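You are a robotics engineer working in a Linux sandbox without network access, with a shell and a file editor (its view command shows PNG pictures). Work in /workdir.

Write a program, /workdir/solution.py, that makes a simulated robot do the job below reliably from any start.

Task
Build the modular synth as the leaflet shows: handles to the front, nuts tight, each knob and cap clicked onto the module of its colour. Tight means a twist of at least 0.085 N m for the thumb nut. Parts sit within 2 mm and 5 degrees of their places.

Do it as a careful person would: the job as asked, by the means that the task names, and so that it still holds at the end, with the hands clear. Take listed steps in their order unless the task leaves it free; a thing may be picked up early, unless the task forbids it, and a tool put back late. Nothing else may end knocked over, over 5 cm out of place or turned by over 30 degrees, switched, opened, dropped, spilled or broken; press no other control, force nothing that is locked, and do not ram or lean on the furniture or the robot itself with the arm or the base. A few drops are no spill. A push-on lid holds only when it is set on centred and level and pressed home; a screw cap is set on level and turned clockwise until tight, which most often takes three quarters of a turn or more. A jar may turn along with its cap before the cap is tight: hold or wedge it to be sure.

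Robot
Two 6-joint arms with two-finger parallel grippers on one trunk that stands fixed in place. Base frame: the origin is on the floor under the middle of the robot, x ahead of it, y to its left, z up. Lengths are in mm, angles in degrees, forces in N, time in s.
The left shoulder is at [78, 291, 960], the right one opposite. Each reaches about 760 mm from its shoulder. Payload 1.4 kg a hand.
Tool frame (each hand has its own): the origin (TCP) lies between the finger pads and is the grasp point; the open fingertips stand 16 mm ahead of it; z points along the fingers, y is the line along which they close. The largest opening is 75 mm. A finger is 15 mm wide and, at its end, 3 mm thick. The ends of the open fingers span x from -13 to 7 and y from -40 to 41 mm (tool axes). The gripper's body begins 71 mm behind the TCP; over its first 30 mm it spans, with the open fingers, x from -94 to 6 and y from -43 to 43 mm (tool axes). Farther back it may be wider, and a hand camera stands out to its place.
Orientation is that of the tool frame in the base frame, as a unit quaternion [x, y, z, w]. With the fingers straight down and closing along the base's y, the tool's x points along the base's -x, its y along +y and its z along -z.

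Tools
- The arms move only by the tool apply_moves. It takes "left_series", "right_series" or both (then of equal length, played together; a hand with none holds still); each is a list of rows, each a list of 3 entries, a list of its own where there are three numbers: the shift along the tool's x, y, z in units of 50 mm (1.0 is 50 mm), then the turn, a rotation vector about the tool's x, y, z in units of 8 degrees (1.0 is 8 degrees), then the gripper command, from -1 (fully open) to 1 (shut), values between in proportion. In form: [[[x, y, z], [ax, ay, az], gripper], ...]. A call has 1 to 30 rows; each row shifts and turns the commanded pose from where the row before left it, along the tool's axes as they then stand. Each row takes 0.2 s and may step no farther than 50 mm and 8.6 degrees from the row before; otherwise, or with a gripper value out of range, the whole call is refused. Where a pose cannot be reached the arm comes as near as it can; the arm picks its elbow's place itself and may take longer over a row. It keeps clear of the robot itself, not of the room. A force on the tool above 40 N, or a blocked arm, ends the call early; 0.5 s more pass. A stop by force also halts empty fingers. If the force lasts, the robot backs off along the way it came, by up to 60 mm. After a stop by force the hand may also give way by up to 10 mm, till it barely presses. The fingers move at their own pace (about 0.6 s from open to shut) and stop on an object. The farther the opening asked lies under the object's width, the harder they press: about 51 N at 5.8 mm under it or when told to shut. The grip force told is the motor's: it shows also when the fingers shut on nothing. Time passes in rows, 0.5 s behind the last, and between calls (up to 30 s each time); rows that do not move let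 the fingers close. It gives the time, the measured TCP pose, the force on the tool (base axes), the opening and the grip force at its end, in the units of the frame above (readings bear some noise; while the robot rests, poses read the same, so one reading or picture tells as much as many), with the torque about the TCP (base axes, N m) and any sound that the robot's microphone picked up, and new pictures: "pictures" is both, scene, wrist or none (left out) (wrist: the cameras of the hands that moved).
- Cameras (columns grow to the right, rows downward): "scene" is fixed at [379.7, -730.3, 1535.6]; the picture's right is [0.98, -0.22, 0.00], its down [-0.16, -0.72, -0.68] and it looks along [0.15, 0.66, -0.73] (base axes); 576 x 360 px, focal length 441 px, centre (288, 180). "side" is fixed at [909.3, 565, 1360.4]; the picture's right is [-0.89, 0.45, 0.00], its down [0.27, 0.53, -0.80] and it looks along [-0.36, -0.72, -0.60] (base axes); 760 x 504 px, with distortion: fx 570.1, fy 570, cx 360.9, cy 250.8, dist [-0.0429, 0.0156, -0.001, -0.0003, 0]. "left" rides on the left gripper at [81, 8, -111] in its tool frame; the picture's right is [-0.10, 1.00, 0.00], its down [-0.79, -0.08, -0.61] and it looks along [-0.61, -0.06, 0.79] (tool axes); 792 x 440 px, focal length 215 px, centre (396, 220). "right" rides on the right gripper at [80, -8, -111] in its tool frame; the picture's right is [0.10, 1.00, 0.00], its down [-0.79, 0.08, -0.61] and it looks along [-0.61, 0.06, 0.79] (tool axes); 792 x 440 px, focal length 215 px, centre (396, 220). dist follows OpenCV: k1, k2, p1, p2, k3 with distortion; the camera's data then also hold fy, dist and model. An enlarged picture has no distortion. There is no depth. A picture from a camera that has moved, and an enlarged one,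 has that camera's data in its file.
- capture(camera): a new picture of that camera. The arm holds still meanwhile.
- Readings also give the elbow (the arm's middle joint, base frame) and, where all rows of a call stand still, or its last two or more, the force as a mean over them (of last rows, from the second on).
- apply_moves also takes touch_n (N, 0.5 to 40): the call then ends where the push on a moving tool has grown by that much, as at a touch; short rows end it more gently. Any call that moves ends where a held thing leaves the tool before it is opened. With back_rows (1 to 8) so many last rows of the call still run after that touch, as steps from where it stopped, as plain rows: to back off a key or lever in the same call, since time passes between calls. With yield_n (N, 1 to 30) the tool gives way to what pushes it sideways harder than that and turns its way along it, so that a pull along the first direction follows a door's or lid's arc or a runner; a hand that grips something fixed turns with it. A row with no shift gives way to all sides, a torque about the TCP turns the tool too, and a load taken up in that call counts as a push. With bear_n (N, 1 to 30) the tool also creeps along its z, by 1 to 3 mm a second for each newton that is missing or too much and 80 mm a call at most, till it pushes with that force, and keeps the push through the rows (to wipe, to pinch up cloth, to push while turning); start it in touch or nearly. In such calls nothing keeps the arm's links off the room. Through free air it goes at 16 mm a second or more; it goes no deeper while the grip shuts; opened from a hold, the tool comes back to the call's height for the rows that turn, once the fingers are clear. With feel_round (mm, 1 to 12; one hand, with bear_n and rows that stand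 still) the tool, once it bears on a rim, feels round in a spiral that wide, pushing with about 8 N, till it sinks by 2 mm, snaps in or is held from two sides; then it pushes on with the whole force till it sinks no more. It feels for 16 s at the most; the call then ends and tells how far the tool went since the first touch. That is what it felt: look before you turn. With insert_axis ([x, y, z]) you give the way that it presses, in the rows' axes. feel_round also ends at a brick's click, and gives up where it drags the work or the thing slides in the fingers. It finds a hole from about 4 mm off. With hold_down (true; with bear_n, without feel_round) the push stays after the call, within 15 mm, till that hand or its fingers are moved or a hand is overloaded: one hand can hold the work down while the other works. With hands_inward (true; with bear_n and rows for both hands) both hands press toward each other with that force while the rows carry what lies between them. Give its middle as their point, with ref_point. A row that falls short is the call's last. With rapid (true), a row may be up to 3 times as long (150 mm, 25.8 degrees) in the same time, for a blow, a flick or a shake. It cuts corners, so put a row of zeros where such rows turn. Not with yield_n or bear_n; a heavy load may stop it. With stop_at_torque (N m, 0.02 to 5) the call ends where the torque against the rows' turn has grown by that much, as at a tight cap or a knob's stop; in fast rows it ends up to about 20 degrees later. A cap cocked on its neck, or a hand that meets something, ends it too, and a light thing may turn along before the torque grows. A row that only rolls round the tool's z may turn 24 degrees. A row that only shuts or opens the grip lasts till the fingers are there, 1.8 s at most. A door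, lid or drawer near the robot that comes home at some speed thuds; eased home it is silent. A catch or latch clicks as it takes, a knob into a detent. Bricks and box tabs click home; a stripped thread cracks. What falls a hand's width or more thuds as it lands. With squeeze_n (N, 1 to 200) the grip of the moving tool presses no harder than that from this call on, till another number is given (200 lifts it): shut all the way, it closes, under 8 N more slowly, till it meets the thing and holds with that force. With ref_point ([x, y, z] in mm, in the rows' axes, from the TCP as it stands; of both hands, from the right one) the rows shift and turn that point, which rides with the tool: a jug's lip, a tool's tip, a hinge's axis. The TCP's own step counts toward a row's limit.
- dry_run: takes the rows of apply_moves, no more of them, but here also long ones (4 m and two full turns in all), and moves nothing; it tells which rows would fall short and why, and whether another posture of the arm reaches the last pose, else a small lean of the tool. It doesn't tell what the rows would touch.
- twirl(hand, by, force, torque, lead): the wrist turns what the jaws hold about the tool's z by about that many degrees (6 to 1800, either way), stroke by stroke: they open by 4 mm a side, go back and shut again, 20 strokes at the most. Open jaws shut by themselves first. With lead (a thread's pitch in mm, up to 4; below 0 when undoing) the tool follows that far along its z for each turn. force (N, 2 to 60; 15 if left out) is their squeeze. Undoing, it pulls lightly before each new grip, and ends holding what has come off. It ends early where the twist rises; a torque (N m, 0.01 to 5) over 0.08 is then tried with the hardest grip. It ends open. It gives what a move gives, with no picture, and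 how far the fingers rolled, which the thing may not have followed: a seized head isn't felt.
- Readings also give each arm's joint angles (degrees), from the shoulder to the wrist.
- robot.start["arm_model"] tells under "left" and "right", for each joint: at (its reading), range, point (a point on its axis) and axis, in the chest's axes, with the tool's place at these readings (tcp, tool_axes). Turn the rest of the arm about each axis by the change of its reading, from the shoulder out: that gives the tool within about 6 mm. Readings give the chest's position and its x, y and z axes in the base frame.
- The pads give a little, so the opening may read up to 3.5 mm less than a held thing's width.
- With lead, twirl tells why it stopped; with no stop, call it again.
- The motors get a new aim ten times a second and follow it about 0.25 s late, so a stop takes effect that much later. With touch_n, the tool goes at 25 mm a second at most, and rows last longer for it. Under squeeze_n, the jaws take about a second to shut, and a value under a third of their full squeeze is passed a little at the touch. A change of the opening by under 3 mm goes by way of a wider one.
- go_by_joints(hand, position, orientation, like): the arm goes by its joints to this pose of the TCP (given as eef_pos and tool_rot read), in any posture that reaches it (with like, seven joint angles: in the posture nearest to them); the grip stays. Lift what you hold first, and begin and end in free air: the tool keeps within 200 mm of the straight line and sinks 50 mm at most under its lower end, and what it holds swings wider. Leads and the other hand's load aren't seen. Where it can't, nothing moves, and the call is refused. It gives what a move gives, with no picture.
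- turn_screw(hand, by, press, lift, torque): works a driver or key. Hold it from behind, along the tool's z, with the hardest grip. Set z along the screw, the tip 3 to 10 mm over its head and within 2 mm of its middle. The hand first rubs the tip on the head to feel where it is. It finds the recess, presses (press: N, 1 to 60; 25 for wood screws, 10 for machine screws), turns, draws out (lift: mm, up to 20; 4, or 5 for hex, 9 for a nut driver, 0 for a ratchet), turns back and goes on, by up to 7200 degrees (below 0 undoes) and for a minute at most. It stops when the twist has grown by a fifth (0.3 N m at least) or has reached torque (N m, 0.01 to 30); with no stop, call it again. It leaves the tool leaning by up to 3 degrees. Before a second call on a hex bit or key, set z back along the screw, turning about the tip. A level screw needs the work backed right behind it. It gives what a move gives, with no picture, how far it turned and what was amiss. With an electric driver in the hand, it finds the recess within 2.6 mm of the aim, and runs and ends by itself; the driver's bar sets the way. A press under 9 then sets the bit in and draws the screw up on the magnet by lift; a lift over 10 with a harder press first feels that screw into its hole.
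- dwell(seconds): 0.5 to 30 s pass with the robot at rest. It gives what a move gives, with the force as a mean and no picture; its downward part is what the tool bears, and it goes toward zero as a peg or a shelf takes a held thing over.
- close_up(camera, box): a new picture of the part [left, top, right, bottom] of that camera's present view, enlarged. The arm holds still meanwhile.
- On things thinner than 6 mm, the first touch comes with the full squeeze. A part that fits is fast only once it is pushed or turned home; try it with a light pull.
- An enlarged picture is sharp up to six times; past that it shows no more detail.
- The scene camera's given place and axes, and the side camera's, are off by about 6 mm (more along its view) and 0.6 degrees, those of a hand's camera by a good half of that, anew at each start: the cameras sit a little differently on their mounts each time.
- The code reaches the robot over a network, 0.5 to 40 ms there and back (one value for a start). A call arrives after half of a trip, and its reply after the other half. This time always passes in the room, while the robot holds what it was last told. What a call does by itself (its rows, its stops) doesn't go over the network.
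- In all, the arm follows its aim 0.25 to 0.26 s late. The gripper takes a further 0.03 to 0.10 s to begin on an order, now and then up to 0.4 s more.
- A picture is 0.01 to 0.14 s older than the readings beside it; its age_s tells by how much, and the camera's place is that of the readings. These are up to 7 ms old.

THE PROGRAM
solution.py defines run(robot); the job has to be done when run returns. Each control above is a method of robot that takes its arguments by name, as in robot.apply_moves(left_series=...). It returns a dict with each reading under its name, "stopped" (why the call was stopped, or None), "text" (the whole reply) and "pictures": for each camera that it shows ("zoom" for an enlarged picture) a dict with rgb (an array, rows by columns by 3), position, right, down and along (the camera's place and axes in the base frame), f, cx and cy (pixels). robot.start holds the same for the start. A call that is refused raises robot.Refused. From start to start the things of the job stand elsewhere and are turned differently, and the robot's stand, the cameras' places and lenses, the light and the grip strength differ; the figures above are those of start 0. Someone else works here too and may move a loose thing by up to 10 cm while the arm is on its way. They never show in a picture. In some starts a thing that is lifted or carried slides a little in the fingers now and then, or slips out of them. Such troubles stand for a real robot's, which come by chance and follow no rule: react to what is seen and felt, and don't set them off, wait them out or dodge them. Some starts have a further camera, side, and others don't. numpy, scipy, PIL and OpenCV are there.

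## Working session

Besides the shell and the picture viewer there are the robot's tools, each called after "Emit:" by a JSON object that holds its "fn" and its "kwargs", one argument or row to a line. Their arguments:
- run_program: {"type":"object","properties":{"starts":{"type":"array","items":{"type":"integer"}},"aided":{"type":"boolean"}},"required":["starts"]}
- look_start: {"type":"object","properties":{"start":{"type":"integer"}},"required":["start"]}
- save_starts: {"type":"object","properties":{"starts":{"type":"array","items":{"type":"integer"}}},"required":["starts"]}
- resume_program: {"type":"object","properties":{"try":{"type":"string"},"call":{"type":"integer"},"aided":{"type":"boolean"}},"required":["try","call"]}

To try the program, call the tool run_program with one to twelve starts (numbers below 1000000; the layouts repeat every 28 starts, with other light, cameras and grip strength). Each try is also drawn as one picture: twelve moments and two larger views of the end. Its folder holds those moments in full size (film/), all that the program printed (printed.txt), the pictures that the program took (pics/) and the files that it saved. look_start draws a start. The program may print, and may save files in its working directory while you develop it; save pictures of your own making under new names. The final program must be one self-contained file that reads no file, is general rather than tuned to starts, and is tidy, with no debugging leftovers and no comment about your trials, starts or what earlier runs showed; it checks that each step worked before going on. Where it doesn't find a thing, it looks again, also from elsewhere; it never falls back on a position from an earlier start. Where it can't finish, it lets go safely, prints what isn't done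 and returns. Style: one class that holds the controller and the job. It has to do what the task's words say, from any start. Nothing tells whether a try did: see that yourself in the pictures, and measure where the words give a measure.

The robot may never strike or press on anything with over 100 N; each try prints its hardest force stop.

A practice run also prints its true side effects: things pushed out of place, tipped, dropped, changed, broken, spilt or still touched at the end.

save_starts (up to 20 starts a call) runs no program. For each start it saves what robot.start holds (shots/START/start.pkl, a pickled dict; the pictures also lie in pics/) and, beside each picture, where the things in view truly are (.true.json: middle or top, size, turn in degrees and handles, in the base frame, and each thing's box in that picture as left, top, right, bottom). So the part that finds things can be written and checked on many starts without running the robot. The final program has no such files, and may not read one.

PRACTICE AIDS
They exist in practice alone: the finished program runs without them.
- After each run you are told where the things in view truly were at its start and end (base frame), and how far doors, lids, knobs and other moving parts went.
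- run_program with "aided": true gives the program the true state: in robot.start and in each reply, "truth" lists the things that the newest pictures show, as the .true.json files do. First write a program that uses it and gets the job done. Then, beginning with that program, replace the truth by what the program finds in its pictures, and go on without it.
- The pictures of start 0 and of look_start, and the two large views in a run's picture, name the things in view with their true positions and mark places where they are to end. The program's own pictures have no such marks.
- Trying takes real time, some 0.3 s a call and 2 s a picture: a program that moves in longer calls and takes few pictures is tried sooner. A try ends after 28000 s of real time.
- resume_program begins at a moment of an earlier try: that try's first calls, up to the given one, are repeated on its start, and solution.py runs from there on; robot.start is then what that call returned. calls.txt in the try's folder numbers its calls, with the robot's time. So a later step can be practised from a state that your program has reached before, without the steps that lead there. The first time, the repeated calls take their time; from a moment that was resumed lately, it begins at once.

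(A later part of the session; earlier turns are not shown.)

```bash
cd /workdir; cat src/a_head.py src/b_shapes.py src/c_models.py
```

```text
"""Builds the modular synth: power board, four modules, thumb nuts, knobs and slider caps.

The arms' readings are too rough for the fits, so each grasp and each fit is steered by the
hand camera, which measures the part and its place by matching their outlines to a model.
Lengths are in mm and angles in degrees; a pose is a 4 x 4 matrix.
"""
from functools import cache
from itertools import product
from types import SimpleNamespace as Record

import cv2
import numpy as np
from numpy.linalg import inv, norm
from scipy.spatial import ConvexHull
from scipy.spatial.transform import Rotation

# ---------------------------------------------------------------- poses

UP = np.array([0.0, 0.0, 1.0])


def rot(vector):
    return Rotation.from_rotvec(vector, degrees=True).as_matrix()


def turn_of(pose):
    return Rotation.from_matrix(pose[..., :3, :3]).as_rotvec(degrees=True)


def frame(place=(0, 0, 0), axes=np.eye(3)):
    pose = np.eye(4)
    pose[:3, :3], pose[:3, 3] = axes, place
    return pose


def level(x=0.0, y=0.0, z=0.0, yaw=0.0):
    return frame((x, y, z), rot((0, 0, yaw)))


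def up(pose, height):
    return level(z=height) @ pose


def yaw_of(pose):
    return np.degrees(np.arctan2(pose[1, 0] - pose[0, 1], pose[0, 0] + pose[1, 1]))


def tilt_of(pose):
    return np.degrees(np.arccos(np.clip(pose[2, 2], -1, 1)))


def wrap(angle, period=360):
    return (angle + period / 2) % period - period / 2


def carry(pose, points):
    """Points of a pose's frame in the outer frame, for one pose or many."""
    return np.asarray(points, float) @ pose[..., :3, :3].swapaxes(-1, -2) + pose[..., None, :3, 3]


def nudged(pose, step):
    """The pose shifted by step[:3] and turned about its own origin by step[3:], in outer axes."""
    return frame(pose[:3, 3] + step[:3], rot(step[3:]) @ pose[:3, :3])


def gap(goal, pose):
    """The step that nudges pose to goal."""
    return np.r_[goal[:3, 3] - pose[:3, 3], turn_of(goal[:3, :3] @ pose[:3, :3].T)]


def between(start, end, pace, turn):
    """Evenly spaced poses from just after start up to end."""
    step = gap(end, start)
    count = int(max(norm(step[:3]) / pace, norm(step[3:]) / turn)) + 1
    return [nudged(start, step * (k + 1) / count) for k in range(count)]


def both(axes):
    """Takes both halves of a nudge from the given axes to the outer ones."""
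    return np.kron(np.eye(2), axes)


def turning(points, axes, place):
    """The nudges at a place by one degree about each of the axes through the points, as columns."""
    return np.vstack([np.radians(np.cross(axes, place - points)).T, axes.T])


# ---------------------------------------------------------------- shapes

def convex(corners, paint=None, sharp=False):
    """A solid. Its paint says how its outline shows, if at all; a sharp one also shows the edges within its outline."""
    return Record(corners=np.array(corners, float), paint=paint, sharp=sharp)


def prism(rim, z0, z1, paint=None, sharp=False):
    return convex([(x, y, z) for x, y in rim for z in (z0, z1)], paint, sharp)


def box(x0, x1, y0, y1, z0, z1, paint=None):
    return prism(list(product((x0, x1), (y0, y1))), z0, z1, paint)


def ring(x, y, radius, sides=32):
    angles = np.arange(sides) * 2 * np.pi / sides
    return np.c_[x + radius * np.cos(angles), y + radius * np.sin(angles)]


def drum(x, y, radius, z0, z1, paint=None, sharp=False):
    return prism(ring(x, y, radius, 32 if radius > 4 else 16), z0, z1, paint, sharp)


def lathed(x, y, profile, paint=None, sides=32):
    return convex(np.vstack([np.c_[ring(x, y, r, sides), np.full(sides, z)] for r, z in profile]), paint)


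def rounded_box(x0, x1, y0, y1, z0, z1, radius, paint=None):
    ends = np.sort([[x0, x1], [y0, y1], [z0, z1]])
    core = np.array(list(product(*(ends + [radius, -radius]))))
    ways = np.array([way for way in product((-1, 0, 1), repeat=3) if any(way)])
    return convex((core[:, None] + radius * ways / norm(ways, axis=1)[:, None]).reshape(-1, 3), paint)


def moved(solids, pose):
    return [convex(carry(pose, solid.corners), solid.paint, solid.sharp) for solid in solids]


def cloud_of(solids, spacing):
    """Points spread over solids: along their edges, and twice as far apart across their faces."""
    points = []
    for solid in solids:
        for a, b, c in solid.corners[ConvexHull(solid.corners).simplices]:
            points += [np.linspace(start, end, int(norm(end - start) / spacing) + 2) for start, end in ((a, b), (b, c), (c, a))]
            points.append([(a + b + c) / 3])
    points = np.vstack(points)
    return points[np.unique(np.rint(points / spacing), axis=0, return_index=True)[1]]


def shape_of(solids, spacing=1.2):
    """Points along all edges of the solids, each with its edge's way and its two faces' normals."""
    rows, bodies = [], []
    for index, solid in enumerate(solids):
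        hull = ConvexHull(solid.corners)
        if hull.volume > 0.1 * hull.area:
            middle = solid.corners.mean(0)
            bodies.append((np.unique(hull.equations.round(5), axis=0), middle,
                           norm(solid.corners - middle, axis=1).max()))
        if solid.paint is None:
            continue
        normals = hull.equations[:, :3]
        for face, corner in product(range(len(normals)), range(3)):
            other = hull.neighbors[face, corner]
            if other > face and normals[face] @ normals[other] < 0.9999:
                a, b = solid.corners[np.delete(hull.simplices[face], corner)]
                count = max(1, round(norm(b - a) / spacing))
                rows += [np.r_[a + (b - a) * (k + 0.5) / count, (b - a) / count,
                               normals[face], normals[other], index] for k in range(count)]
    rows = np.reshape(rows, (-1, 13))
    for index, solid in enumerate(solids):
        planes = ConvexHull(solid.corners).equations
        alike = [k for k, other in enumerate(solids) if other.paint == solid.paint and k != index]
        seams = np.isin(rows[:, 12], alike) & ((rows[:, :3] @ planes[:, :3].T + planes[:, 3]).max(1) < 0.005)
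        rows = rows[~seams]
    owner = rows[:, 12].astype(int)
    sharp = np.array([solid.sharp for solid in solids])[owner] & ((rows[:, 6:9] * rows[:, 9:12]).sum(1) < 0.5)
    corners = np.vstack([solid.corners for solid in solids])
    return Record(solids=solids, bodies=bodies, corners=corners[ConvexHull(corners).vertices],
                  size=norm(corners[:, :2], axis=1).max(), points=rows[:, :3], steps=rows[:, 3:6],
                  faces=rows[:, 6:12].reshape(-1, 2, 3), sharp=sharp,
                  paints=np.array([str(solid.paint) for solid in solids])[owner])


def joined(parts):
    """One shape made of several, each given with its pose."""
    whole = Record(bodies=[(planes @ inv(pose), carry(pose, [middle])[0], radius)
                           for shape, pose in parts for planes, middle, radius in shape.bodies])
    whole.points, whole.steps, whole.faces, whole.sharp, whole.paints = map(np.concatenate, zip(*(
        (carry(pose, shape.points), shape.steps @ pose[:3, :3].T, shape.faces @ pose[:3, :3].T, shape.sharp, shape.paints)
        for shape, pose in parts)))
    return whole


def hidden(shape, eye, points, margin=0.0):
    """Which points a shape hides from the eye, all in the shape's frame."""
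    rays = eye - points
    lengths = norm(rays, axis=1)
    rays = rays / lengths[:, None]
    result = np.zeros(len(points), bool)
    for planes, middle, radius in shape.bodies:
        offsets = middle - points
        aside = (offsets ** 2).sum(1) - (offsets * rays).sum(1) ** 2
        near = np.flatnonzero(~result & (aside < (radius + abs(margin)) ** 2))
        if len(near):
            heights = points[near] @ planes[:, :3].T + planes[:, 3] - margin
            slopes = rays[near] @ planes[:, :3].T + 1e-12
            enter = np.where(slopes < 0, -heights / slopes, 0.0).max(1)
            leave = np.where(slopes > 0, -heights / slopes, np.inf).min(1)
            result[near] = np.minimum(leave, lengths[near]) > np.maximum(enter, 0) + 0.05
    return result


# ---------------------------------------------------------------- the kit
# A thing's frame lies in the middle of its underside, with x to the synth's rear and y to its left.

RAIL_TOP, PANEL_TOP, PANEL = 52.0, 26.6, 2.1
SLOTS = dict(red=76.3, blue=25.43, yellow=-25.43, white=-76.3)
KNOB_COLOURS = ("red", "blue", "yellow")
SHAFTS, LEVERS = ((26, 0), (-12, 0)), ((24, 11), (-8, -11))
LETTERING = np.array([(-72.5, y, z) for y in np.arange(37, 89, 0.7) for z in range(24, 33)])


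def case_solids():
    solids = [box(-70, 70, -102.25, 102.25, 6.88, 6.9, "blue"), box(-70, 70, -104, 104, 4, 6.3),
              box(-72, -71.98, -104, 104, 3.8, 51.95, "any")]
    for s, stud in ((-1, 5.95), (1, 9.15)):
        profile = [(1.8, RAIL_TOP + 0.2), (1.8, RAIL_TOP + stud - 1), (1, RAIL_TOP + stud)]
        solids += [box(s * 55.3, s * 68, -102.2, 102.2, RAIL_TOP, RAIL_TOP + 0.02, "light"),
                   box(s * 55.7, s * 68, -103, 103, 44, 51.6), box(s * 68, s * 71.5, -103, 103, 4, 51.3),
                   rounded_box(-74.2, 74.2, s * 102.3, s * 114.3, 0.2, 54.35, 2, "any"),
                   drum(0, s * 80.2, 4.92, 10.8, 10.82, "any"), drum(0, s * 80.2, 2, 11, 17.4)]
        solids += [lathed(s * 61.25, y, profile, "any", 16) for y in SLOTS.values()]
    return solids


def board_solids():
    solids = [box(-20, 20, -90, 90, 0.6, 1.6, "green"), box(-14, 14, -11, 11, 1.6, 13.6)]
    for s in (-1, 1):
        solids += [drum(0, s * 80, 2.8, 1.6, 1.62, "any")]
        solids += [box(-4.4, 4.4, s * y, s * (y + 23.7), 2, 8.9, "dark") for y in (18.15, 46.1)]
    return solids + [box(-13.9, 13.9, y - 0.9, y + 0.9, 14.4, 14.42, "light") for y in range(-10, 11, 5)]


def module_solids(colour):
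    solids = [prism(list(product((-66.23, 66.23), (-24.9, 24.9))), -1.53, 0, colour, sharp=True),
              box(-51, 51, -22, 22, -PANEL_TOP, -2), rounded_box(-52.9, -41.1, -6.95, 6.95, 0.2, 20.05, 1.2, "any")]
    for s in (-1, 1):
        solids += [drum(s * 61.25, 0, 2.66, 0, 0.02, "any"), drum(-35.95, s * 15.96, 3.94, 0, 2.18, "any", sharp=True),
                   drum(-35.95, s * 15.96, 1.65, 2.16, 2.18, "dark")]
    if colour in KNOB_COLOURS:
        solids += [lathed(x, y, [(2.97, 2.1), (2.97, 12), (2.1, 13)], "any") for x, y in SHAFTS]
    else:
        for x, y in LEVERS:
            solids += [box(-19.93, 35.8, y - 0.93, y + 0.93, 0.42, 0.44, "dark"),
                       rounded_box(x - 4.93, x + 4.93, y - 2.9, y + 2.9, 0, 2, 0.4, "dark"),
                       box(x - 2.35, x + 2.35, y - 0.75, y + 0.75, 2.1, 10.8, "any")]
    return moved(solids, level(z=PANEL_TOP))


def knob_solids(colour):
    return [lathed(0, 0, [(9.58, 0), (9.55, 15), (9.3, 15.6), (8.6, 15.95)], colour),
            drum(0, 0, 6.46, 16.13, 16.15, "any")]


def nut_solids():
    return [drum(0, 0, 7.58, 3.1, 14, "any", sharp=True), drum(0, 0, 2.27, 14.03, 14.05, "any"), drum(0, 0, 4.8, 0, 3)]


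def cap_solids():
    return [rounded_box(-9.97, 9.97, -6.53, 6.53, 0, 13.7, 1.25, "any"),
            box(-0.69, 0.69, -5.5, 5.5, 13.76, 13.78, "dark")]


def tool_at(place, heading=0.0, lean=0.0):
    """A tool pose with the fingers down, leaning so that they point out along the heading."""
    return frame(place, rot((0, 0, heading)) @ rot((0, 180 - lean, 0)))


PAD = np.array([1.0, 0.0, 8.0])  # where the fingertips hold a thing, in the tool's frame


def kind_of(solids, tint, face, holds, symmetry=1, entry=0.0, leans=range(-8, 49, 4)):
    """A kind of thing.

    Seen from above it has a face (length, breadth, height) of a tint. A hold is (place, heading, width).
    It looks the same at so many turns as its symmetry says, and meets its seat at the entry height.
    """
    shape = shape_of(solids, 1.2 if face[0] > 30 else 0.5)
    low, high = shape.corners.min(0), shape.corners.max(0)
    grips = [Record(pose=tool_at(place, heading, lean) @ frame(-PAD), width=width)
             for place, heading, width in holds for lean in leans]
    return Record(shape=shape, tint=tint, face=face, small=face[0] < 30, round=symmetry > 2, grips=grips, entry=entry,
                  cloud=np.array(list(product(*(np.linspace(a, b, int(2 + (b - a) / 15)) for a, b in zip(low, high))))),
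                  spins=np.array([level(yaw=-360 * k / symmetry) for k in range(symmetry)]), righting=None)


def standing(solids, axes):
    """The pose in which solids, turned to these axes, stand over the origin, and their extent there."""
    corners = np.vstack([solid.corners for solid in solids]) @ axes.T
    return frame(np.ptp(corners, axis=0) * [-0.5, -0.5, 0] - corners.min(0), axes), np.ptp(corners, axis=0)


def tipped(kind, underside):
    """The kinds for a small part that lies on a side or on its top; a turn about y takes it towards upright."""
    solids, kinds = [*kind.shape.solids, *underside], []
    for pitch, yaw in ((-180, 90), (-90, 90), (-90, 0))[:3 - kind.round]:
        pose, extent = standing(solids, rot((0, pitch, 0)) @ rot((0, 0, yaw)))
        holds = [((0, 0, 11), heading, extent[1]) for heading in (0, 180)]
        kinds.append(kind_of(moved(solids, pose), kind.tint, extent, holds, len(kind.spins) if pitch == -180 else 1,
                             leans=range(-36, 45, 8)))
        kinds[-1].righting = standing(moved(solids, pose), rot((0, 78, 0)))[0]
    return kinds


CASE_HOLDS = [hold for s, end in product((-1, 1), repeat=2) for hold in (
    ((31 * end, 108.7 * s, 45), 90 + 90 * end, 12), ((63.4 * s, 48 * end, 45), -90 * end, 17))]
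HANDLE_HOLDS = [((-47, 0, PANEL_TOP + 13), 90 * k, 12 if k % 2 else 14) for k in range(4)]
KINDS = {
    "board": kind_of(board_solids(), "green", (40, 180, 2), [((0, 0, 12), 90, 28)], 2, 6.6),
    **{f"{colour} module": kind_of(module_solids(colour), colour, (132, 50, PANEL_TOP), HANDLE_HOLDS, 1, 9.4)
       for colour in SLOTS},
    "case": kind_of(case_solids(), "dark", (110, 205, RAIL_TOP), CASE_HOLDS),
    **{f"{colour} knob": kind_of(knob_solids(colour), colour, (19, 19, 16), [((0, 0, 11.5), 0, 19)], 24, 10.5)
       for colour in KNOB_COLOURS},
    "cap": kind_of(cap_solids(), "white", (20, 13, 14), [((0, 0, 11), 0, 13), ((0, 0, 11), 90, 20)], 2, 8.8),
    "nut": kind_of(nut_solids(), "metal", (15, 15, 14), [((0, 0, 11.5), 0, 15)], 24, 7.3),
}
TIPPED = {
    **{f"{colour} knob": tipped(KINDS[f"{colour} knob"], [drum(0, 0, 4.1, -0.04, -0.02, "any")]) for colour in KNOB_COLOURS},
    "cap": tipped(KINDS["cap"], [box(-3.3, 3.3, -1.7, 1.7, -0.04, -0.02, "dark")]),
    "nut": tipped(KINDS["nut"], [drum(0, 0, 4.95, 0, 3.05, "any", sharp=True), drum(0, 0, 2.8, -0.04, -0.02, "any")]),
}

# The leaflet's steps: the kind of part, what it goes on, and its seat there.
LEAFLET = [
    ("board", "case", level(z=11)),
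    *((f"{colour} module", "case", level(0, y, RAIL_TOP + PANEL - PANEL_TOP)) for colour, y in SLOTS.items()),
    *(("nut", "case", level(61.25, SLOTS[colour], RAIL_TOP + PANEL)) for colour in ("red", "white", "blue", "yellow")),
    *((f"{colour} knob", f"{colour} module", level(x, y, PANEL_TOP + 2)) for colour in KNOB_COLOURS for x, y in SHAFTS),
    *(("cap", "white module", level(x, y, PANEL_TOP + 2)) for x, y in LEVERS),
]
```

```bash
cd /workdir; cat src/d_vision.py src/e_arm.py src/f_maps.py
```

```text
# ---------------------------------------------------------------- outlines in pictures

def view_of(picture):
    return Record(rgb=picture["rgb"], smooth=cv2.GaussianBlur(picture["rgb"].astype(np.float32), (0, 0), 0.7),
                  f=picture["f"], centre=np.array([picture["cx"], picture["cy"]]) - 0.5,
                  size=np.array(picture["rgb"].shape[1::-1]))


def pixels(view, points):
    """Where points of the camera's frame show, as column and row of the picture's array."""
    return points[..., :2] / np.maximum(points[..., 2:], 1.0) * view.f + view.centre


def in_view(view, points, border=3):
    places = pixels(view, points)
    return (points[..., 2] > 20) & (places > border).all(-1) & (places < view.size - 1 - border).all(-1)


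def unblocked(points, blockers):
    """Which points of the camera's frame lie behind none of the blockers, each (shape, pose, margin)."""
    free = np.ones(len(points), bool)
    for shape, pose, margin in blockers:
        free[free] = ~hidden(shape, inv(pose)[:3, 3], carry(inv(pose), points[free]), margin)
    return free


def sample(image, places):
    places = places.astype(np.float32)
    return cv2.remap(image, places[..., 0], places[..., 1], cv2.INTER_LINEAR, borderMode=cv2.BORDER_REPLICATE)


def likeness(rgb, paint):
    """A measure that is higher on the paint than on what is usually next to it."""
    r, g, b = np.moveaxis(np.log(rgb + 12.0), -1, 0)
    if paint == "red":
        return 1.3 * r - 1.8 * g + 0.5 * b
    if paint == "blue":
        return b - r
    if paint == "yellow":
        return 1.3 * g - b
    if paint == "green":
        return g - r
    if paint == "white":
        return b
    return (r + g + b) / (-3 if paint == "dark" else 3)


def outline(view, shape, pose, blockers):
    """The visible points of a shape's outline at a pose in the camera's frame, with inward normals."""
    eye = inv(pose)[:3, 3]
    facing = np.einsum("nij,nj->ni", shape.faces, eye - shape.points) > 0
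    index = np.flatnonzero(facing.any(1) & (shape.sharp | ~facing.all(1)))
    index = index[in_view(view, carry(pose, shape.points[index]))]
    index = index[~hidden(shape, eye, shape.points[index], -0.05)]
    index = index[unblocked(carry(pose, shape.points[index]), blockers)]
    points = shape.points[index]
    places = pixels(view, carry(pose, points))
    ways = (pixels(view, carry(pose, points + 0.01 * shape.steps[index])) - places) / 0.01
    lengths = norm(ways, axis=1) + 1e-9
    normals = ways[:, ::-1] * [1, -1] / lengths[:, None]
    inward = pixels(view, carry(pose, points - 0.01 * shape.faces[index].sum(1))) - places
    normals *= np.where((normals * inward).sum(1) < 0, -1, 1)[:, None]
    return Record(points=points, places=places, normals=normals, weights=np.minimum(lengths / 4, 1.5),
                  paints=np.where(facing[index].all(1), "any", shape.paints[index]))


def edge_strengths(image, line, reach):
    """For each outline point, how much each offset along its normal looks like its edge."""
    offsets = np.arange(-reach - 2, reach + 3)
    places = line.places[:, None] + offsets[:, None] * line.normals[:, None]
    along = (line.normals[:, ::-1] * [1, -1])[:, None]
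    colours = sum(sample(image, places + k * along) for k in (-1.2, 0, 1.2)) / 3
    steps = norm(colours[:, 3:-1] - colours[:, 1:-3], axis=2)
    strength = steps / (steps + 6 + 0.12 * colours[:, 2:-2].mean(2))
    for paint in set(line.paints) - {"any"}:
        chosen = line.paints == paint
        measure = likeness(colours[chosen], paint)
        full = 0.25 if paint in ("red", "blue", "yellow", "green") else 0.08
        strength[chosen] *= np.clip((measure[:, 4:] - measure[:, :-4]) / full, 0, 1)
    return steps, strength


def edge_candidates(image, line, reach):
    """The offsets, to a fraction of a pixel, and the scores of the edges near each outline point."""
    steps, strength = edge_strengths(image, line, reach + 1)
    before, here, after = steps[:, :-2], steps[:, 1:-1], steps[:, 2:]
    fraction = np.clip((after - before) / (2 * np.maximum(2 * here - before - after, 1e-6)), -0.5, 0.5)
    scores = np.where((here >= before) & (here > after), strength[:, 1:-1], 0.0)
    return np.arange(-reach, reach + 1) + fraction, np.where(scores > 0.25, scores, 0.0)


def misses(view, line, pose):
    """How far the pose has taken each outline point along its normal, and that by each nudge."""
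    arms = line.points @ pose[:3, :3].T
    points = arms + pose[:3, 3]
    depth = points[:, 2:]
    push = view.f / depth * np.c_[line.normals, -(line.normals * points[:, :2] / depth).sum(1)]
    gone = ((pixels(view, points) - line.places) * line.normals).sum(1)
    return gone, np.c_[push, np.radians(np.cross(arms, push))]


def refine(views, shape, pose, guess, trust, blockers=(), widths=(8, 4, 2, 1)):
    """Pulls a pose onto the edges in views from one camera place; trust weighs the gap from guess."""
    fit = Record(pose=pose, share=0.0, seen=0.0, trust=trust, marks=[])
    for width in widths:
        lines = [(view, outline(view, shape, fit.pose, blockers)) for view in views]
        found = [(view, line, *edge_candidates(view.smooth, line, int(2.5 * width) + 1))
                 for view, line in lines if len(line.points)]
        if not found:
            return fit
        for sigma in width * np.array([1.0, 0.8, 0.65]):
            fit.trust, pull, fit.marks = trust.copy(), trust @ gap(guess, fit.pose), []
            for view, line, offsets, scores in found:
                gone, slopes = misses(view, line, fit.pose)
                apart = offsets - gone[:, None]
                votes = scores ** 2 * np.exp(-0.5 * (apart / (1.5 * sigma)) ** 2)
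                best = np.arange(len(gone)), votes.argmax(1)
                weights = votes[best] * line.weights / (2 * max(sigma, 1.0))
                fit.trust += slopes.T @ (slopes * weights[:, None])
                pull += slopes.T @ (weights * apart[best])
                close = abs(apart[best]) < np.maximum(1.3, 0.3 * norm(slopes[:, :3], axis=1))
                fit.marks.append((view, line, offsets[best], (scores[best] > 0) & close))
            fit.pose = nudged(fit.pose, np.linalg.solve(fit.trust, pull))
    return scored(fit)


def scored(fit, ignored=()):
    """Notes how much of a fit's outline lies on edges, leaving out some paints."""
    weights = [(line.weights * ~np.isin(line.paints, ignored), hit) for _, line, _, hit in fit.marks]
    fit.seen = sum(weight[hit].sum() for weight, hit in weights)
    fit.share = fit.seen / (3 + sum(weight.sum() for weight, _ in weights))
    return fit


def likely_shifts(view, shape, pose, reach, blockers=(), count=3):
    """The best slides of the outline over a shrunken picture, up to reach mm, as (score, pose, pixel size)."""
    line = outline(view, shape, pose, blockers)
    if len(line.points) < 8:
        return []
    middle = carry(pose, line.points).mean(0)
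    span = reach * view.f / middle[2]
    shrink = max(float(np.clip(min(span / 12, np.ptp(line.places, axis=0).max() / 24), 1, 4)), span / 70)
    small = cv2.GaussianBlur(cv2.resize(view.smooth, None, fx=1 / shrink, fy=1 / shrink,
                                        interpolation=cv2.INTER_AREA), (0, 0), 0.8)
    steps = np.arange(-int(span / shrink) - 1, int(span / shrink) + 2)
    shifts = np.stack(np.meshgrid(steps, steps), -1).reshape(-1, 2)
    total = np.cumsum(line.weights)
    chosen = np.unique(np.searchsorted(total, np.linspace(0, total[-1], 160, endpoint=False)))
    scores = np.zeros(len(shifts))
    for paint in set(line.paints[chosen]):
        index = chosen[line.paints[chosen] == paint]
        measure = likeness(small, paint)
        places = ((line.places[index] + 0.5) / shrink - 0.5)[:, None] + shifts
        rise = sample(measure, places + line.normals[index, None]) - sample(measure, places - line.normals[index, None])
        rise = abs(rise) if paint == "any" else np.maximum(rise, 0)
        scores += (rise / (rise + 0.15)).sum(0) / len(chosen)
    grid = scores.reshape(len(steps), -1)
    peaks = np.flatnonzero((grid >= cv2.dilate(grid, np.ones((5, 5)))).ravel())
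    return [(scores[k], nudged(pose, np.r_[shifts[k] * shrink * middle[2] / view.f, 0, 0, 0, 0]), shrink)
            for k in peaks[np.argsort(-scores[peaks])[:count]]]



def locate(views, shape, guess, trust, reach, yaws, blockers):
    """The best fit of a shape within reach mm of a guess; the first view is the widest."""
    starts = [start for yaw in yaws for start in likely_shifts(views[0], shape, guess @ level(yaw=yaw), reach, blockers)]
    starts = sorted(starts, key=lambda start: -start[0])[:3 + len(yaws) // 8]
    fits = [refine(views[:1], shape, pose, guess, trust, blockers, (3 * size + 2, 1.5 * size + 1, 2, 1.3))
            for score, pose, size in starts if score > 0.7 * starts[0][0]]
    return refine(views, shape, best_pose(fits) if fits else guess, guess, trust, blockers, (3, 1.5, 1))


def locate_askew(view, shape, guess, trust, hand, blockers):
    """The likeliest pose of a plate-like shape near a guess, at any tilt and either way round."""
    plate, fits = shape_of(shape.solids[:1], 2), []
    middle = frame(plate.corners.mean(0))
    for tilt in product((0, -30, 30), (0, -22, 22), (0,)):
        start = guess @ middle @ frame(axes=rot(tilt)) @ inv(middle)
        rough = refine([view], plate, start, start, trust, hand, (24, 16, 10, 6, 3)).pose
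        fits += [refine([view], shape, pose, pose, trust, blockers, (5, 2, 1)) for pose in (rough, rough @ level(yaw=180))]
    return best_pose(fits)


def best_pose(fits):
    return max(fits, key=lambda fit: fit.share * np.sqrt(fit.seen)).pose


# ---------------------------------------------------------------- the arm and the hand

SIDE = dict(left=1, right=-1)
ARM_FOOT = np.array([60.0, 300.0, 0.0])
SHOULDER, UPPER_ARM, FOREARM, FOREARM_KINK, WRIST_LINK = 20.0, 264.0, 252.24, 13.76, 74.0
WRIST = np.array([-44.0, 0.0, -166.3])
FINGERS_DOWN = rot((0, 180, 0))
LOWEST_JOINTS = np.array([-140, -80, 24, -80, -75, -112])
HIGHEST_JOINTS = np.array([140, 112, 165, 83, 75, 112])
STIFFNESS = np.array([7.9, 8.4, 7.0, 0.26, 0.26, 0.17])  # N m for each degree that a joint trails its aim
PLAY = np.array([0.12, 0, 0, 0, 0.05, 0.03])  # between a motor and its link
DEAD_BAND = np.array([0.07, 0.3, 0.27, 0.7, 0.5, 0.6]) + PLAY  # by which friction keeps a link behind its aim
WOBBLE = np.array([0.9, 0.9, 0.9, 0.22, 0.22, 0.22])  # the tool's error that no joint offset explains
TOUCH = 4.5  # the least upward force that friction doesn't explain

FINGER = np.array([[6.9, 0, 13.7], [7.2, 2.75, 14.3], [-1, 1.8, 16], [-3.3, 0, 13.7],
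                   [9.3, 0.25, -6.7], [7.5, 7.65, -13.7], [-14.6, 3.1, -8.2], [-11.9, 0, 5.1],
                   [5.5, 1.3, -45.1], [7.5, 20.65, -44.8], [-40, 6, -45], [-43.6, 0, -41.8],
                   [6, 2, -72], [6, 30, -72], [-80, 30, -72], [-80, 2, -72]])
FINGERS = {side: shape_of([convex(FINGER[k:k + 8] * [1, side, 1], "dark" if k < 8 else None) for k in (0, 4, 8)])
           for side in (1, -1)}
PALM = shape_of([box(-94, 7, -45, 45, -105, -70), box(-82, -6, -38, 38, -270, -105)])
CAMERA_HOUSING = box(66, 98, -26, 26, -135, -100)
SPARE = 18  # by how much the fingers open wider than what they are to take


def finger_solids(opening):
    return [solid for side, finger in FINGERS.items() for solid in moved(finger.solids, level(y=side * opening / 2))]


@cache
def hand_cloud(opening):
    """Points spread through the hand, and along its camera's sight of what lies between the fingers."""
    sight = np.linspace([[1, -6, 6], [1, 6, 6]], [[81, -8, -111], [81, 8, -111]], 20).reshape(-1, 3)
    return np.vstack([cloud_of(finger_solids(opening), 5), cloud_of([*PALM.solids, CAMERA_HOUSING], 16), sight])


def joints_of(poses, straightest=FOREARM_KINK):
    """Swing, shoulder, elbow, pitch, yaw and roll for tool poses; the tool falls short where the elbow is straightest."""
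    wrist = poses[..., :3, 3] + poses[..., :3, :3] @ WRIST
    swing = np.arctan2(wrist[..., 1], wrist[..., 0])
    rest = Rotation.from_rotvec(-swing[..., None] * UP).as_matrix() @ poses[..., :3, :3] @ FINGERS_DOWN
    pitch = np.arctan2(rest[..., 0, 2], rest[..., 2, 2])
    yaw = -np.arcsin(np.clip(rest[..., 1, 2], -1, 1))
    roll = np.arctan2(rest[..., 1, 0], rest[..., 1, 1])
    out = np.hypot(wrist[..., 0], wrist[..., 1]) - SHOULDER + WRIST_LINK * np.sin(pitch)
    high = wrist[..., 2] + WRIST_LINK * np.cos(pitch)
    bend = np.arccos(np.clip((out ** 2 + high ** 2 - UPPER_ARM ** 2 - FOREARM ** 2) / (2 * UPPER_ARM * FOREARM), -1, 1))
    bend = np.maximum(bend, np.radians(straightest - FOREARM_KINK))
    shoulder = np.arctan2(out, high) - np.arctan2(FOREARM * np.sin(bend), UPPER_ARM + FOREARM * np.cos(bend))
    elbow = bend + np.radians(FOREARM_KINK)
    return np.degrees(np.stack([swing, shoulder, elbow, np.pi + pitch - shoulder - elbow, yaw, roll], -1))


def links_of(joints):
    """A point and the axis of each joint, and the tool's pose."""
    steps = (((0, 0, 0), 2), ((SHOULDER, 0, 0), 1), ((0, 0, UPPER_ARM), 1), ((0, 0, FOREARM), 1),
             ((0, 0, -WRIST_LINK), 0), ((0, 0, 0), 2))
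    pose, points, axes = np.eye(4), [], []
    for (offset, axis), angle in zip(steps, joints + np.array([0, 0, -FOREARM_KINK, FOREARM_KINK - 180, 0, 0])):
        pose = pose @ frame(offset, rot(angle * np.eye(3)[axis]))
        points.append(pose[:3, 3])
        axes.append(pose[:3, axis])
    return np.array(points), np.array(axes), pose @ frame(axes=FINGERS_DOWN) @ frame(-WRIST)


def rows_for(start, end, rapid):
    """In how many rows the joints may go from start to end; a nearly straight arm sags if it's bent fast."""
    step = gap(links_of(end)[2], links_of(start)[2])
    stretch = np.ptp(1 / np.sin(np.radians(np.maximum([start[2], end[2]], 20) - FOREARM_KINK) / 2))
    return int(max(norm(step[:3]) / 45, norm(step[3:]) / (20 if rapid else 8.2), stretch / 0.25)) + 1


def lead_to_press(joints):
    """How far the motors' aims must lead the joints for each newton that the tool is to press down with."""
    points, axes, tool = links_of(joints)
    return np.cross(axes, tool[:3, 3] - points) @ -UP / 1000 / STIFFNESS


# ---------------------------------------------------------------- maps of the table

CELL = 2.0
CORNER = np.array([100.0, -640.0])
GRID = np.stack(np.meshgrid(CORNER[0] + CELL * np.arange(390), CORNER[1] + CELL * np.arange(640), 0.0,
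                            indexing="ij"), -1)[:, :, 0]
LAYERS = (0, 15, 30, 50, 75, 110, 160)
TRUNK = np.where(GRID[..., 0] < 180, 250.0, 0.0).astype(np.float32)  # the room that the robot itself takes


def disc(radius):
    steps = CELL * np.arange(-int(radius / CELL), int(radius / CELL) + 1)
    return (np.hypot(steps, steps[:, None]) <= radius).astype(np.uint8)


def grown(chart, radius):
    return cv2.dilate(chart.astype(np.float32), disc(radius)).astype(chart.dtype)


def without_specks(chart, radius):
    return cv2.morphologyEx(chart.astype(np.float32), cv2.MORPH_OPEN, disc(radius)).astype(chart.dtype)


def fill(chart, points, value):
    """Sets the cells under the convex hull of some points."""
    hull = cv2.convexHull(np.round((points[:, 1::-1] - CORNER[::-1]) / CELL * 16).astype(np.int32))
    return cv2.fillConvexPoly(chart, hull, value, shift=4)


def footprint(points):
    return fill(np.zeros(GRID.shape[:2], np.uint8), points, 1) > 0


def chart_at(chart, points):
    cells = np.clip(np.rint((points[..., :2] - CORNER) / CELL), 0, np.array(chart.shape) - 1).astype(np.int32)
    return chart[cells[..., 0], cells[..., 1]]


def headroom(terrain, poses, cloud):
    """For each pose, the least height of a cloud of points over a chart of heights."""
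    parts = (carry(part, cloud) for part in np.array_split(poses, len(poses) // 200 + 1))
    return np.concatenate([(points[..., 2] - chart_at(terrain, points)).min(-1) for points in parts])


def tinted(shades, tint):
    """Where shades, the logarithms of colours less those of the table's wood, show a tint."""
    red, green, blue = np.moveaxis(shades, -1, 0)
    redness, yellowness = red - green, green - blue
    return {"wood": (abs(redness) < 0.11) & (abs(yellowness + 0.06) < 0.2) & (abs(green + 0.25) < 0.6),
            "red": (redness > 0.35) & (red > -0.9),
            "yellow": (yellowness > 0.3) & (redness < 0.15),
            "blue": (yellowness < -0.6) & (redness < -0.35),
            "green": (redness < -0.5) & (yellowness > -0.3),
            "white": (blue > 0.5) & (red > -0.05) & (redness > -0.4),
            "metal": (abs(redness + 0.15) < 0.25) & (abs(yellowness + 0.25) < 0.37),
            "dark": (red < -0.5) & (abs(redness + 0.12) < 0.42)}[tint]


def tint_share(view, shades, kind, pose):
    """How much of the rim of a small part's top, at a pose in the camera's frame, has its tint."""
    length, breadth, height = kind.face
    rim = np.c_[ring(0, 0, 0.42) * [length, breadth], np.full(32, height)]
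    return tinted(sample(shades, pixels(view, carry(pose, rim))[None]), kind.tint).mean()


def peaks_of(chart, least, count):
    """The rows and columns of the highest points of a chart that stand apart."""
    chart, peaks = chart.copy(), []
    while chart.max() > least and len(peaks) < count:
        peaks.append(np.unravel_index(chart.argmax(), chart.shape))
        chart[norm(GRID - GRID[peaks[-1]], axis=2) < 22] = least
    return peaks


def patches_in(mask, length, breadth):
    """Poses on the table at which a mask is likely to hold a rectangle of this size."""
    reach = int(np.hypot(length, breadth) / 2 / CELL) + 8
    offsets = CELL * np.stack(np.mgrid[-reach:reach + 1, -reach:reach + 1], -1)
    yaws, scores = range(-90, 90, 5), []
    for yaw in yaws:
        beyond = (abs(offsets @ level(yaw=yaw)[:2, :2]) - [length / 2, breadth / 2]).max(-1)
        core, rim = beyond < 0, abs(beyond - 7) < 5
        scores.append(cv2.filter2D(mask.astype(np.float32), -1, core / core.sum() - rim / rim.sum()))
    turns = np.argmax(scores, 0)
    return [level(*GRID[peak], yaws[turns[peak]]) for peak in peaks_of(np.max(scores, 0), 0.4, 3)]


def behind_edge(woodiness):
    """The cells behind the table's front edge: the line that has the most wood behind it and the least in front."""
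    lines = []
    for slope in np.arange(-0.25, 0.25, 0.01):
        depth = GRID[..., 0] - slope * GRID[..., 1]
        sums = np.histogram(depth, 150, (180, 480), weights=woodiness)[0].cumsum()
        scores = sums[16:] - 2 * sums[8:-8] + sums[:-16]
        lines.append((scores.max(), slope, 198 + 2 * scores.argmax()))
    _, slope, edge = max(lines)
    return GRID[..., 0] - slope * GRID[..., 1] > edge


def spots_in(shades, free):
    """Places where something of a small part's size stands out from a view from above."""
    around = cv2.medianBlur(np.clip(128 + 50 * shades, 0, 255).astype(np.uint8), 27) / 50 - 128 / 50
    red, green, blue = np.moveaxis(shades - around, -1, 0)
    contrast = np.sqrt(green ** 2 + 9 * (red - green) ** 2 + 9 * (green - blue) ** 2)
    contrast = without_specks(cv2.GaussianBlur(np.minimum(contrast, 0.8), (0, 0), 0.7), 5)
    blobs = cv2.GaussianBlur(contrast, (0, 0), 2) - cv2.GaussianBlur(contrast, (0, 0), 8)
    return [GRID[peak] for peak in peaks_of(blobs * free, 0.12, 35)]
```

```bash
cd /workdir; cat src/g_core.py
```

```text
# ---------------------------------------------------------------- the job

# Tool poses of the left arm as x, y, z, heading and lean; the right arm mirrors them.
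PARKED = (230, 360, 1000, 0, 15)
LOOKOUTS = [(360, 220, 950, 0, 2), (500, 200, 960, 0, 25), (460, 60, 920, -10, 22),
            (510, 360, 920, 10, 25), (330, 110, 900, -10, 10), (350, 380, 900, 10, 10)]

SLIDE = np.array([1, 1, 0, 0, 0, 0.6])  # how a thing on the table may move unseen
SLIP = np.array([0.6, 0.4, 1.2, 1, 2, 1])  # one in the fingers
LOOSE = np.array([1, 1, 1, 1.5, 1.5, 1])  # one that was let go on the synth
SEATED = np.array([0.5, 0.5, 0.15, 0.1, 0.1, 0.35])  # one that is home
ANYWHERE = np.array([100, 100, 0.2, 0.1, 0.1, 50])
TIGHT = 0.085  # N m: the least twist of a tight nut
REGRIP = 5.0  # the cost of setting a part down on its way, on the scale of strain()


def insist(condition, trouble):
    if not condition:
        raise RuntimeError(trouble)


class SynthBuilder:
    """The controller and the job. A step that goes wrong raises RuntimeError and is then tried anew."""

    def __init__(self, robot):
        self.robot, self.reading, self.heard = robot, robot.start, ""
        self.nodes, self.spread = [], np.zeros((0, 0))
        self.table = self.add("table", None, level(z=robot.start["chest position"][2] - 220), [0, 0, 30, 0, 0, 0])
        self.lost = self.add("lost", self.table, np.eye(4), np.zeros(6))
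        self.arms = [self.new_arm(hand) for hand in SIDE]
        self.kit = [self.add(name, None, np.eye(4), ANYWHERE) for name in ["case", *(step[0] for step in LEAFLET)]]
        self.case = self.kit[0]
        self.steps = [Record(name=name, host=self.named(host)[0], seat=seat, part=None, done=False)
                      for name, host, seat in LEAFLET]
        self.seen_free = np.zeros((len(LAYERS), *TRUNK.shape), bool)
        self.wood_votes, self.clutter = 0 * TRUNK, 0 * TRUNK
        self.top = self.bare = self.lane = TRUNK < 0
        self.best_look_at_wall = 0.0
        self.chance = np.random.default_rng(0)

    # ------------------------------------------------------------ what is where
    # Arms, cameras and things form a tree of poses, and one Kalman filter holds the doubt about them all.
    # A thing's parent is the table, a tool or what it is mounted on; one that isn't found has none.
    # One that is no longer seen hangs under "lost", so that the arms still keep clear of its last place.

    def add(self, name, parent, local, doubt):
        kind = KINDS.get(name)
        node = Record(slot=slice(len(self.spread), len(self.spread) + 6), name=name, kind=kind, shape=kind and kind.shape)
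        self.spread = np.pad(self.spread, (0, 6))
        self.nodes.append(node)
        self.attach(node, parent, local, doubt)
        return node

    def attach(self, node, parent, local, doubt):
        node.parent, node.local = parent, local
        self.spread[node.slot] = self.spread[:, node.slot] = 0
        self.loosen(node, doubt)

    def hand_over(self, thing, parent, doubt):
        self.attach(thing, parent, inv(self.where(parent)) @ self.where(thing), doubt)

    def loosen(self, node, doubt):
        """Adds doubt, given along and about the parent's axes; how a round thing is spun doesn't matter."""
        axes = both(node.local[:3, :3].T)
        axes[5] *= not (node.kind and node.kind.round)
        self.spread[node.slot, node.slot] += axes * np.square(doubt) @ axes.T

    def new_arm(self, hand):
        picture = self.reading["pictures"][hand]
        axes = Rotation.from_matrix(np.c_[picture["right"], picture["down"], picture["along"]]).as_matrix()
        arm = Record(hand=hand, side=SIDE[hand], lens=view_of(picture), opening=75.0, held=None, parked=False)
        arm.foot = frame(self.reading["chest position"] + ARM_FOOT * [1, arm.side, 1])
        arm.aim = arm.angles = joints_of(inv(arm.foot) @ self.read_pose(arm))
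        arm.base = self.add("base", None, arm.foot, [12, 12, 12, 0.5, 0.8, 0.5])
        arm.joints = self.add("joints", arm.base, np.eye(4), [0.6, 0.6, 0.6, 2.5, 2.5, 2])
        arm.joints.offsets, arm.joints.arm = np.zeros(6), arm
        arm.tool = self.add("tool", arm.joints, np.eye(4), WOBBLE)
        arm.camera = self.add("camera", arm.tool, inv(self.read_pose(arm)) @ frame(picture["position"], axes),
                              [3, 3, 4, 0.35, 0.35, 0.35])
        return arm

    def read_pose(self, arm):
        axes = Rotation.from_quat(self.reading[arm.hand + "_tool_rot"]).as_matrix()
        return frame(self.reading[arm.hand + "_eef_pos"], axes)

    def named(self, name):
        return [thing for thing in self.kit if thing.name == name]

    def placed(self, thing):
        return not self.missing(thing) and (not thing.parent.kind or self.placed(thing.parent))

    def missing(self, thing):
        return not thing.parent or thing.parent is self.lost

    def known(self, *but):
        return [thing for thing in self.kit if self.placed(thing) and all(thing is not other for other in but)]

    def footing(self, thing):
        return thing if thing.parent is self.table else self.case

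    def mounted(self, host):
        return [step.part for step in self.steps if step.part and step.host is host]

    def where(self, node):
        local = links_of(node.arm.angles + node.offsets)[2] if node.name == "joints" else node.local
        return self.where(node.parent) @ local if node.parent else local

    def slopes(self, node, place):
        """How each unknown nudges a place that rides on the node."""
        slopes = np.zeros((6, len(self.spread)))
        while node:
            if node.name == "joints":
                base = self.where(node.parent)
                points, axes, _ = links_of(node.arm.angles + node.offsets)
                slopes[:, node.slot] = turning(carry(base, points), axes @ base[:3, :3].T, place)
            else:
                pose = self.where(node)
                slopes[:, node.slot] = np.c_[both(pose[:3, :3])[:, :3], turning(pose[:3, 3], pose[:3, :3].T, place)]
            node = node.parent
        return slopes

    def correct(self, steps):
        for node in self.nodes:
            step = steps[node.slot]
            if node.name == "joints":
                node.offsets = node.offsets + step
            else:
                node.local = node.local @ frame(step[:3], rot(step[3:]))

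    def seen_from(self, arm, thing):
        return inv(self.where(arm.camera)) @ self.where(thing)

    def expect(self, arm, thing):
        """The thing's pose in the camera's frame, how the unknowns change it, and its covariance as a picture shows it."""
        guess, place = self.seen_from(arm, thing), self.where(thing)[:3, 3]
        slopes = both(self.where(arm.camera)[:3, :3].T) @ (self.slopes(thing, place) - self.slopes(arm.camera, place))
        length, breadth, _ = np.maximum(np.ptp(thing.shape.corners, axis=0), 30)
        ranging = 0.003 if thing.shape.size > 80 else 0.006
        errors = np.c_[both(guess[:3, :3]) * [0.08, 0.08, 0.15, 25 / breadth, 25 / length, 15 / max(length, breadth)],
                       np.r_[ranging * guess[:3, 3], 0, 0, 0]]
        return guess, slopes, slopes @ self.spread @ slopes.T + errors @ errors.T

    def believe(self, arm, thing, fit):
        """Corrects all poses so that the camera sees the thing as it was fitted."""
        guess, slopes, spread = self.expect(arm, thing)
        gain = self.spread @ slopes.T @ inv(spread)
        noise = (np.eye(6) - slopes @ gain) @ gap(fit.pose, guess)
        for _ in range(3):
            surprise = gap(fit.pose, self.seen_from(arm, thing)) - noise
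            self.correct(gain @ np.linalg.pinv(slopes @ gain, 0.02) @ surprise)
        self.spread -= gain @ (spread - inv(fit.trust)) @ gain.T
        self.spread = (self.spread + self.spread.T) / 2

    # ------------------------------------------------------------ measuring

    def close_up(self, arm, points, margin):
        """A close-up that frames points of the camera's frame, with a margin in mm."""
        points = (points[:, None] + margin * np.array([[1, 1, 0], [-1, -1, 0]])).reshape(-1, 3)
        places = np.clip(pixels(arm.lens, points), 0, arm.lens.size)
        half = arm.lens.size / 2 / np.clip((arm.lens.size / (np.ptp(places, axis=0) + 1)).min(), 1.01, 6)
        middle = np.clip((places.min(0) + places.max(0)) / 2, half, arm.lens.size - half)
        reply = self.robot.close_up(camera=arm.hand, box=np.r_[middle - half, middle + half].tolist())
        self.heard += str(reply.get("heard", ""))
        return view_of(reply["pictures"]["zoom"])

    def views_of(self, arm, shape, pose, blockers, margin):
        """A close-up of the whole of a shape at a pose in the camera's frame, and of its halves if that is coarse."""
        points = outline(arm.lens, shape, pose, blockers).points
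        if len(points) < 8:
            points = shape.points
        views = [self.close_up(arm, carry(pose, points), margin)]
        if views[0].f < 2.5 * arm.lens.f and margin < 12:
            length = points[:, np.ptp(points, axis=0).argmax()]
            half = length > (length.min() + length.max()) / 2
            views += [self.close_up(arm, carry(pose, part), 3) for part in (points[half], points[~half])]
        return views

    def hand_blockers(self, arm, margin):
        tool, half = self.seen_from(arm, arm.tool), self.width(arm) / 2
        return [(PALM, tool, margin)] + [(FINGERS[side], tool @ level(y=side * half), margin) for side in FINGERS]

    def blockers(self, arm, things):
        """What may hide parts of some things from an arm's camera."""
        place = self.where(things[0])[:3, 3]
        others = [(other.shape, self.seen_from(arm, other), 2.5 if other is arm.held else -0.3) for other in self.known(*things)
                  if norm(self.where(other)[:3, 3] - place) < 60 + other.shape.size + things[0].shape.size]
        return others if things[0] is arm.tool else self.hand_blockers(arm, 0.8) + others

    def match(self, arm, thing, views=None, most=(60, 30)):
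        """Fits the outline of a thing and the large parts on it, near where it is expected; most limits shift and turn."""
        guess, _, spread = self.expect(arm, thing)
        reach = min(2 + 3 * np.sqrt(np.diag(spread)[:2].max()), most[0])
        turn = min(2 * np.sqrt(guess[:3, 2] @ spread[3:, 3:] @ guess[:3, 2]), most[1])
        stride = 200 / max(thing.shape.size, 15)
        yaws = stride * np.arange(-round(turn / stride), round(turn / stride) + 1)
        parts = [part for part in self.mounted(thing) if not part.kind.small]
        shape = joined([(thing.shape, np.eye(4)), *((part.shape, part.local) for part in parts)])
        blockers = self.blockers(arm, [thing, *parts])
        shown = views or self.views_of(arm, shape, guess, blockers, reach + 1)
        fit = locate(shown, shape, guess, inv(spread), reach, yaws, blockers)
        if reach > 11 and not views and fit.share > 0.3 and shown[0].f < 5 * arm.lens.f:
            shown = self.views_of(arm, shape, fit.pose, blockers, 6)
            fit = refine(shown, shape, fit.pose, guess, inv(spread), blockers, (8, 5, 3, 1.5, 1))
        step, enough = gap(fit.pose, guess), min(0.5 + 0.02 * reach, 0.62 if parts else 0.77)
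        if "knob" in thing.name and thing.kind.righting is None and thing.parent is not self.table:
            scored(fit, ignored=KNOB_COLOURS)  # its rim hardly shows on a panel of its own colour
        fit.good = fit.share > enough and fit.seen > 30 and step @ inv(spread) @ step < 5 ** 2
        return fit

    def measure(self, arm, thing, views=None):
        fit = self.match(arm, thing, views)
        if fit.good:
            self.believe(arm, thing, fit)
        return fit.good

    def follow(self, arm, thing):
        """Measures a thing that may have moved a little since it was last seen; a mounted module goes with the case."""
        if not thing.kind.small and any(step.done and step.part is thing for step in self.steps):
            thing = self.case
        for doubt in (0.4, 2, 6):
            if thing.parent is arm.tool:
                self.loosen(thing, doubt * SLIP)
            else:
                self.loosen(self.footing(thing), doubt * SLIDE)
                self.loosen(arm.tool, min(doubt / 2, 2) * WOBBLE)
            if self.measure(arm, thing):
                return True
        return False

    def track(self, arm, *things):
        for thing in things:
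            if not self.follow(arm, thing) and not (thing.parent.kind and self.find_on_host(arm, thing)):
                if thing.parent is self.table:
                    thing.parent = self.lost
                raise RuntimeError(f"the {thing.name} is not seen where it was expected")

    def find_on_host(self, arm, part):
        """Measures how a part sits on what bears it. One that isn't fast and isn't seen there counts as gone."""
        self.track(arm, part.parent)
        for doubt in (0, 4):
            self.loosen(part, doubt * LOOSE)
            if self.measure(arm, part):
                return True
        if not any(step.done and step.part is part for step in self.steps):
            self.unseat(part)
            part.parent = None
        return False

    def unseat(self, part):
        for step in self.steps:
            if step.part is part:
                step.part = None

    def find_fingers(self, arm):
        """Learns where the camera sits on the hand, from the fingers at three openings."""
        found = 0
        for opening in (70, 40, 14):
            self.jaws(arm, opening)
            arm.tool.shape = shape_of(finger_solids(self.width(arm)), 0.6)
            view = self.close_up(arm, carry(self.seen_from(arm, arm.tool), [[0, 0, -5]]), 6)
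            found += self.measure(arm, arm.tool, [view])
        return found > 0

    # ------------------------------------------------------------ moving

    def take(self, reply):
        """Follows the readings; the farther an arm has moved, the less is known of its wobble."""
        self.reading = reply
        self.heard += str(reply.get("heard", ""))
        for arm in self.arms:
            angles = joints_of(inv(arm.foot) @ self.read_pose(arm))
            angles = np.clip(arm.angles, angles - PLAY, angles + PLAY)
            kept = 0.85 * np.exp(-norm(angles - arm.angles) / 40)
            arm.angles, arm.tool.local = angles, nudged(np.eye(4), kept * gap(arm.tool.local, np.eye(4)))
            self.spread[arm.tool.slot] *= kept
            self.spread[:, arm.tool.slot] *= kept
            self.loosen(arm.tool, WOBBLE * np.sqrt(1 - kept ** 2))

    def width(self, arm):
        return self.reading[arm.hand + "_grip_width"]

    def push(self, arm):
        return self.reading[arm.hand + "_contact_force"][2]

    def twist(self, arm):
        return self.reading[arm.hand + "_torque"][2]

    def angles_for(self, arm, poses, straightest=LOWEST_JOINTS[2]):
        return joints_of(inv(self.where(arm.base)) @ poses, straightest + arm.joints.offsets[2]) - arm.joints.offsets

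    def pose_at(self, arm, angles):
        return self.where(arm.base) @ links_of(angles + arm.joints.offsets)[2]

    def send(self, arm, aims, rest=0, **options):
        """Plays rows that take the motors through aims, given as joint angles, and then rows of rest."""
        path = [arm.aim]
        for aim in aims:
            path += list(np.linspace(path[-1], aim, rows_for(path[-1], aim, "rapid" in options) + 1)[1:])
        path += path[-1:] * rest
        for first in range(0, len(path) - 1, 30):
            part = path[first:first + 31]
            steps = [inv(links_of(a)[2]) @ links_of(b)[2] for a, b in zip(part, part[1:])]
            rows = [[(step[:3, 3] / 50).round(9).tolist(), (turn_of(step) / 8).round(9).tolist(), 1 - arm.opening / 37.5]
                    for step in steps]
            self.take(self.robot.apply_moves(**{arm.hand + "_series": rows}, **options))
            stop = self.reading["stopped"]
            arm.aim = arm.angles if stop else part[-1]
            if stop and "stop_at_torque" in options and "force" not in stop:
                return
            insist(not stop, f"the {arm.hand} arm was stopped: {stop}")

    def move(self, arm, route, pace, rest=1, lead=1.0, wait=0, **options):
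        """Takes the tool along a route at so many mm a row; each joint's aim leads it by its dead band."""
        stops, turn = [self.where(arm.tool), *route], 18 if "rapid" in options else 7.6
        poses = np.array([pose for a, b in zip(stops, stops[1:]) for pose in between(a, b, pace, turn)])
        path = np.clip(self.angles_for(arm, poses @ inv(arm.tool.local)), LOWEST_JOINTS - 3, HIGHEST_JOINTS + 3)
        ahead, aims = np.clip(arm.aim - arm.angles, -DEAD_BAND, DEAD_BAND), [arm.aim] * wait
        for angles, step in zip(path, np.diff([arm.angles, *path], axis=0)):
            ahead = ahead + lead * np.minimum(abs(step) / (0.6 * DEAD_BAND), 1) * (np.sign(step) * DEAD_BAND - ahead)
            aims.append(angles + ahead)
        self.send(arm, aims, rest, **options)
        if self.push(arm) < TOUCH and (arm.opening or arm.held):
            # The motors' true aims drift, but in free air they lie within the dead bands.
            drift = np.clip(arm.aim, arm.angles - DEAD_BAND, arm.angles + DEAD_BAND) - arm.aim
            arm.aim = arm.aim + drift - 0.6 * np.clip(drift, -0.5, 0.5)

    def jaws(self, arm, opening, squeeze=200):
        arm.opening = min(opening, 75)
        self.send(arm, [], rest=1, squeeze_n=squeeze)

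    def rise(self, arm, height, pace=5):
        self.move(arm, [up(self.where(arm.tool), height)], pace)

    def travel(self, arm, goal):
        """Takes the tool up, across and down to a goal, with the other arm out of the way."""
        for other in self.arms:
            if other is not arm:
                self.park(other)
        arm.parked = False
        self.cross(arm, goal)

    def cross(self, arm, goal):
        ends = np.array([self.where(arm.tool), goal])
        straightest = np.minimum(self.angles_for(arm, ends)[:, 2], 50)
        terrain = grown(np.maximum(self.terrain(but=arm.held), self.clutter), 12)
        cloud = hand_cloud(round(max(arm.opening, self.width(arm))))
        if arm.held:
            cloud = np.vstack([cloud, carry(arm.held.local, arm.held.kind.cloud)])
        for height in self.table.local[2, 3] + np.arange(50, 250, 15):
            ends[:, 2, 3] = np.maximum(ends[:, 2, 3], height)
            first, last = np.clip(self.angles_for(arm, ends, straightest), LOWEST_JOINTS, HIGHEST_JOINTS)
            count = 2 * int(norm((last - first) * [1, 1, 1, 0.5, 0.5, 0.5]) / 4.5) + 3
            path = np.array([self.pose_at(arm, angles) for angles in np.linspace(first, last, count)])
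            if headroom(terrain, path, cloud).min() > 12:
                break
        self.move(arm, [*path[::2], goal], pace=38)

    def station(self, arm, x, y, z, heading, lean):
        return tool_at((x, y * arm.side, z), heading * arm.side, lean)

    def park(self, arm):
        if not arm.parked:
            self.cross(arm, self.station(arm, *PARKED))
            arm.parked = True
```

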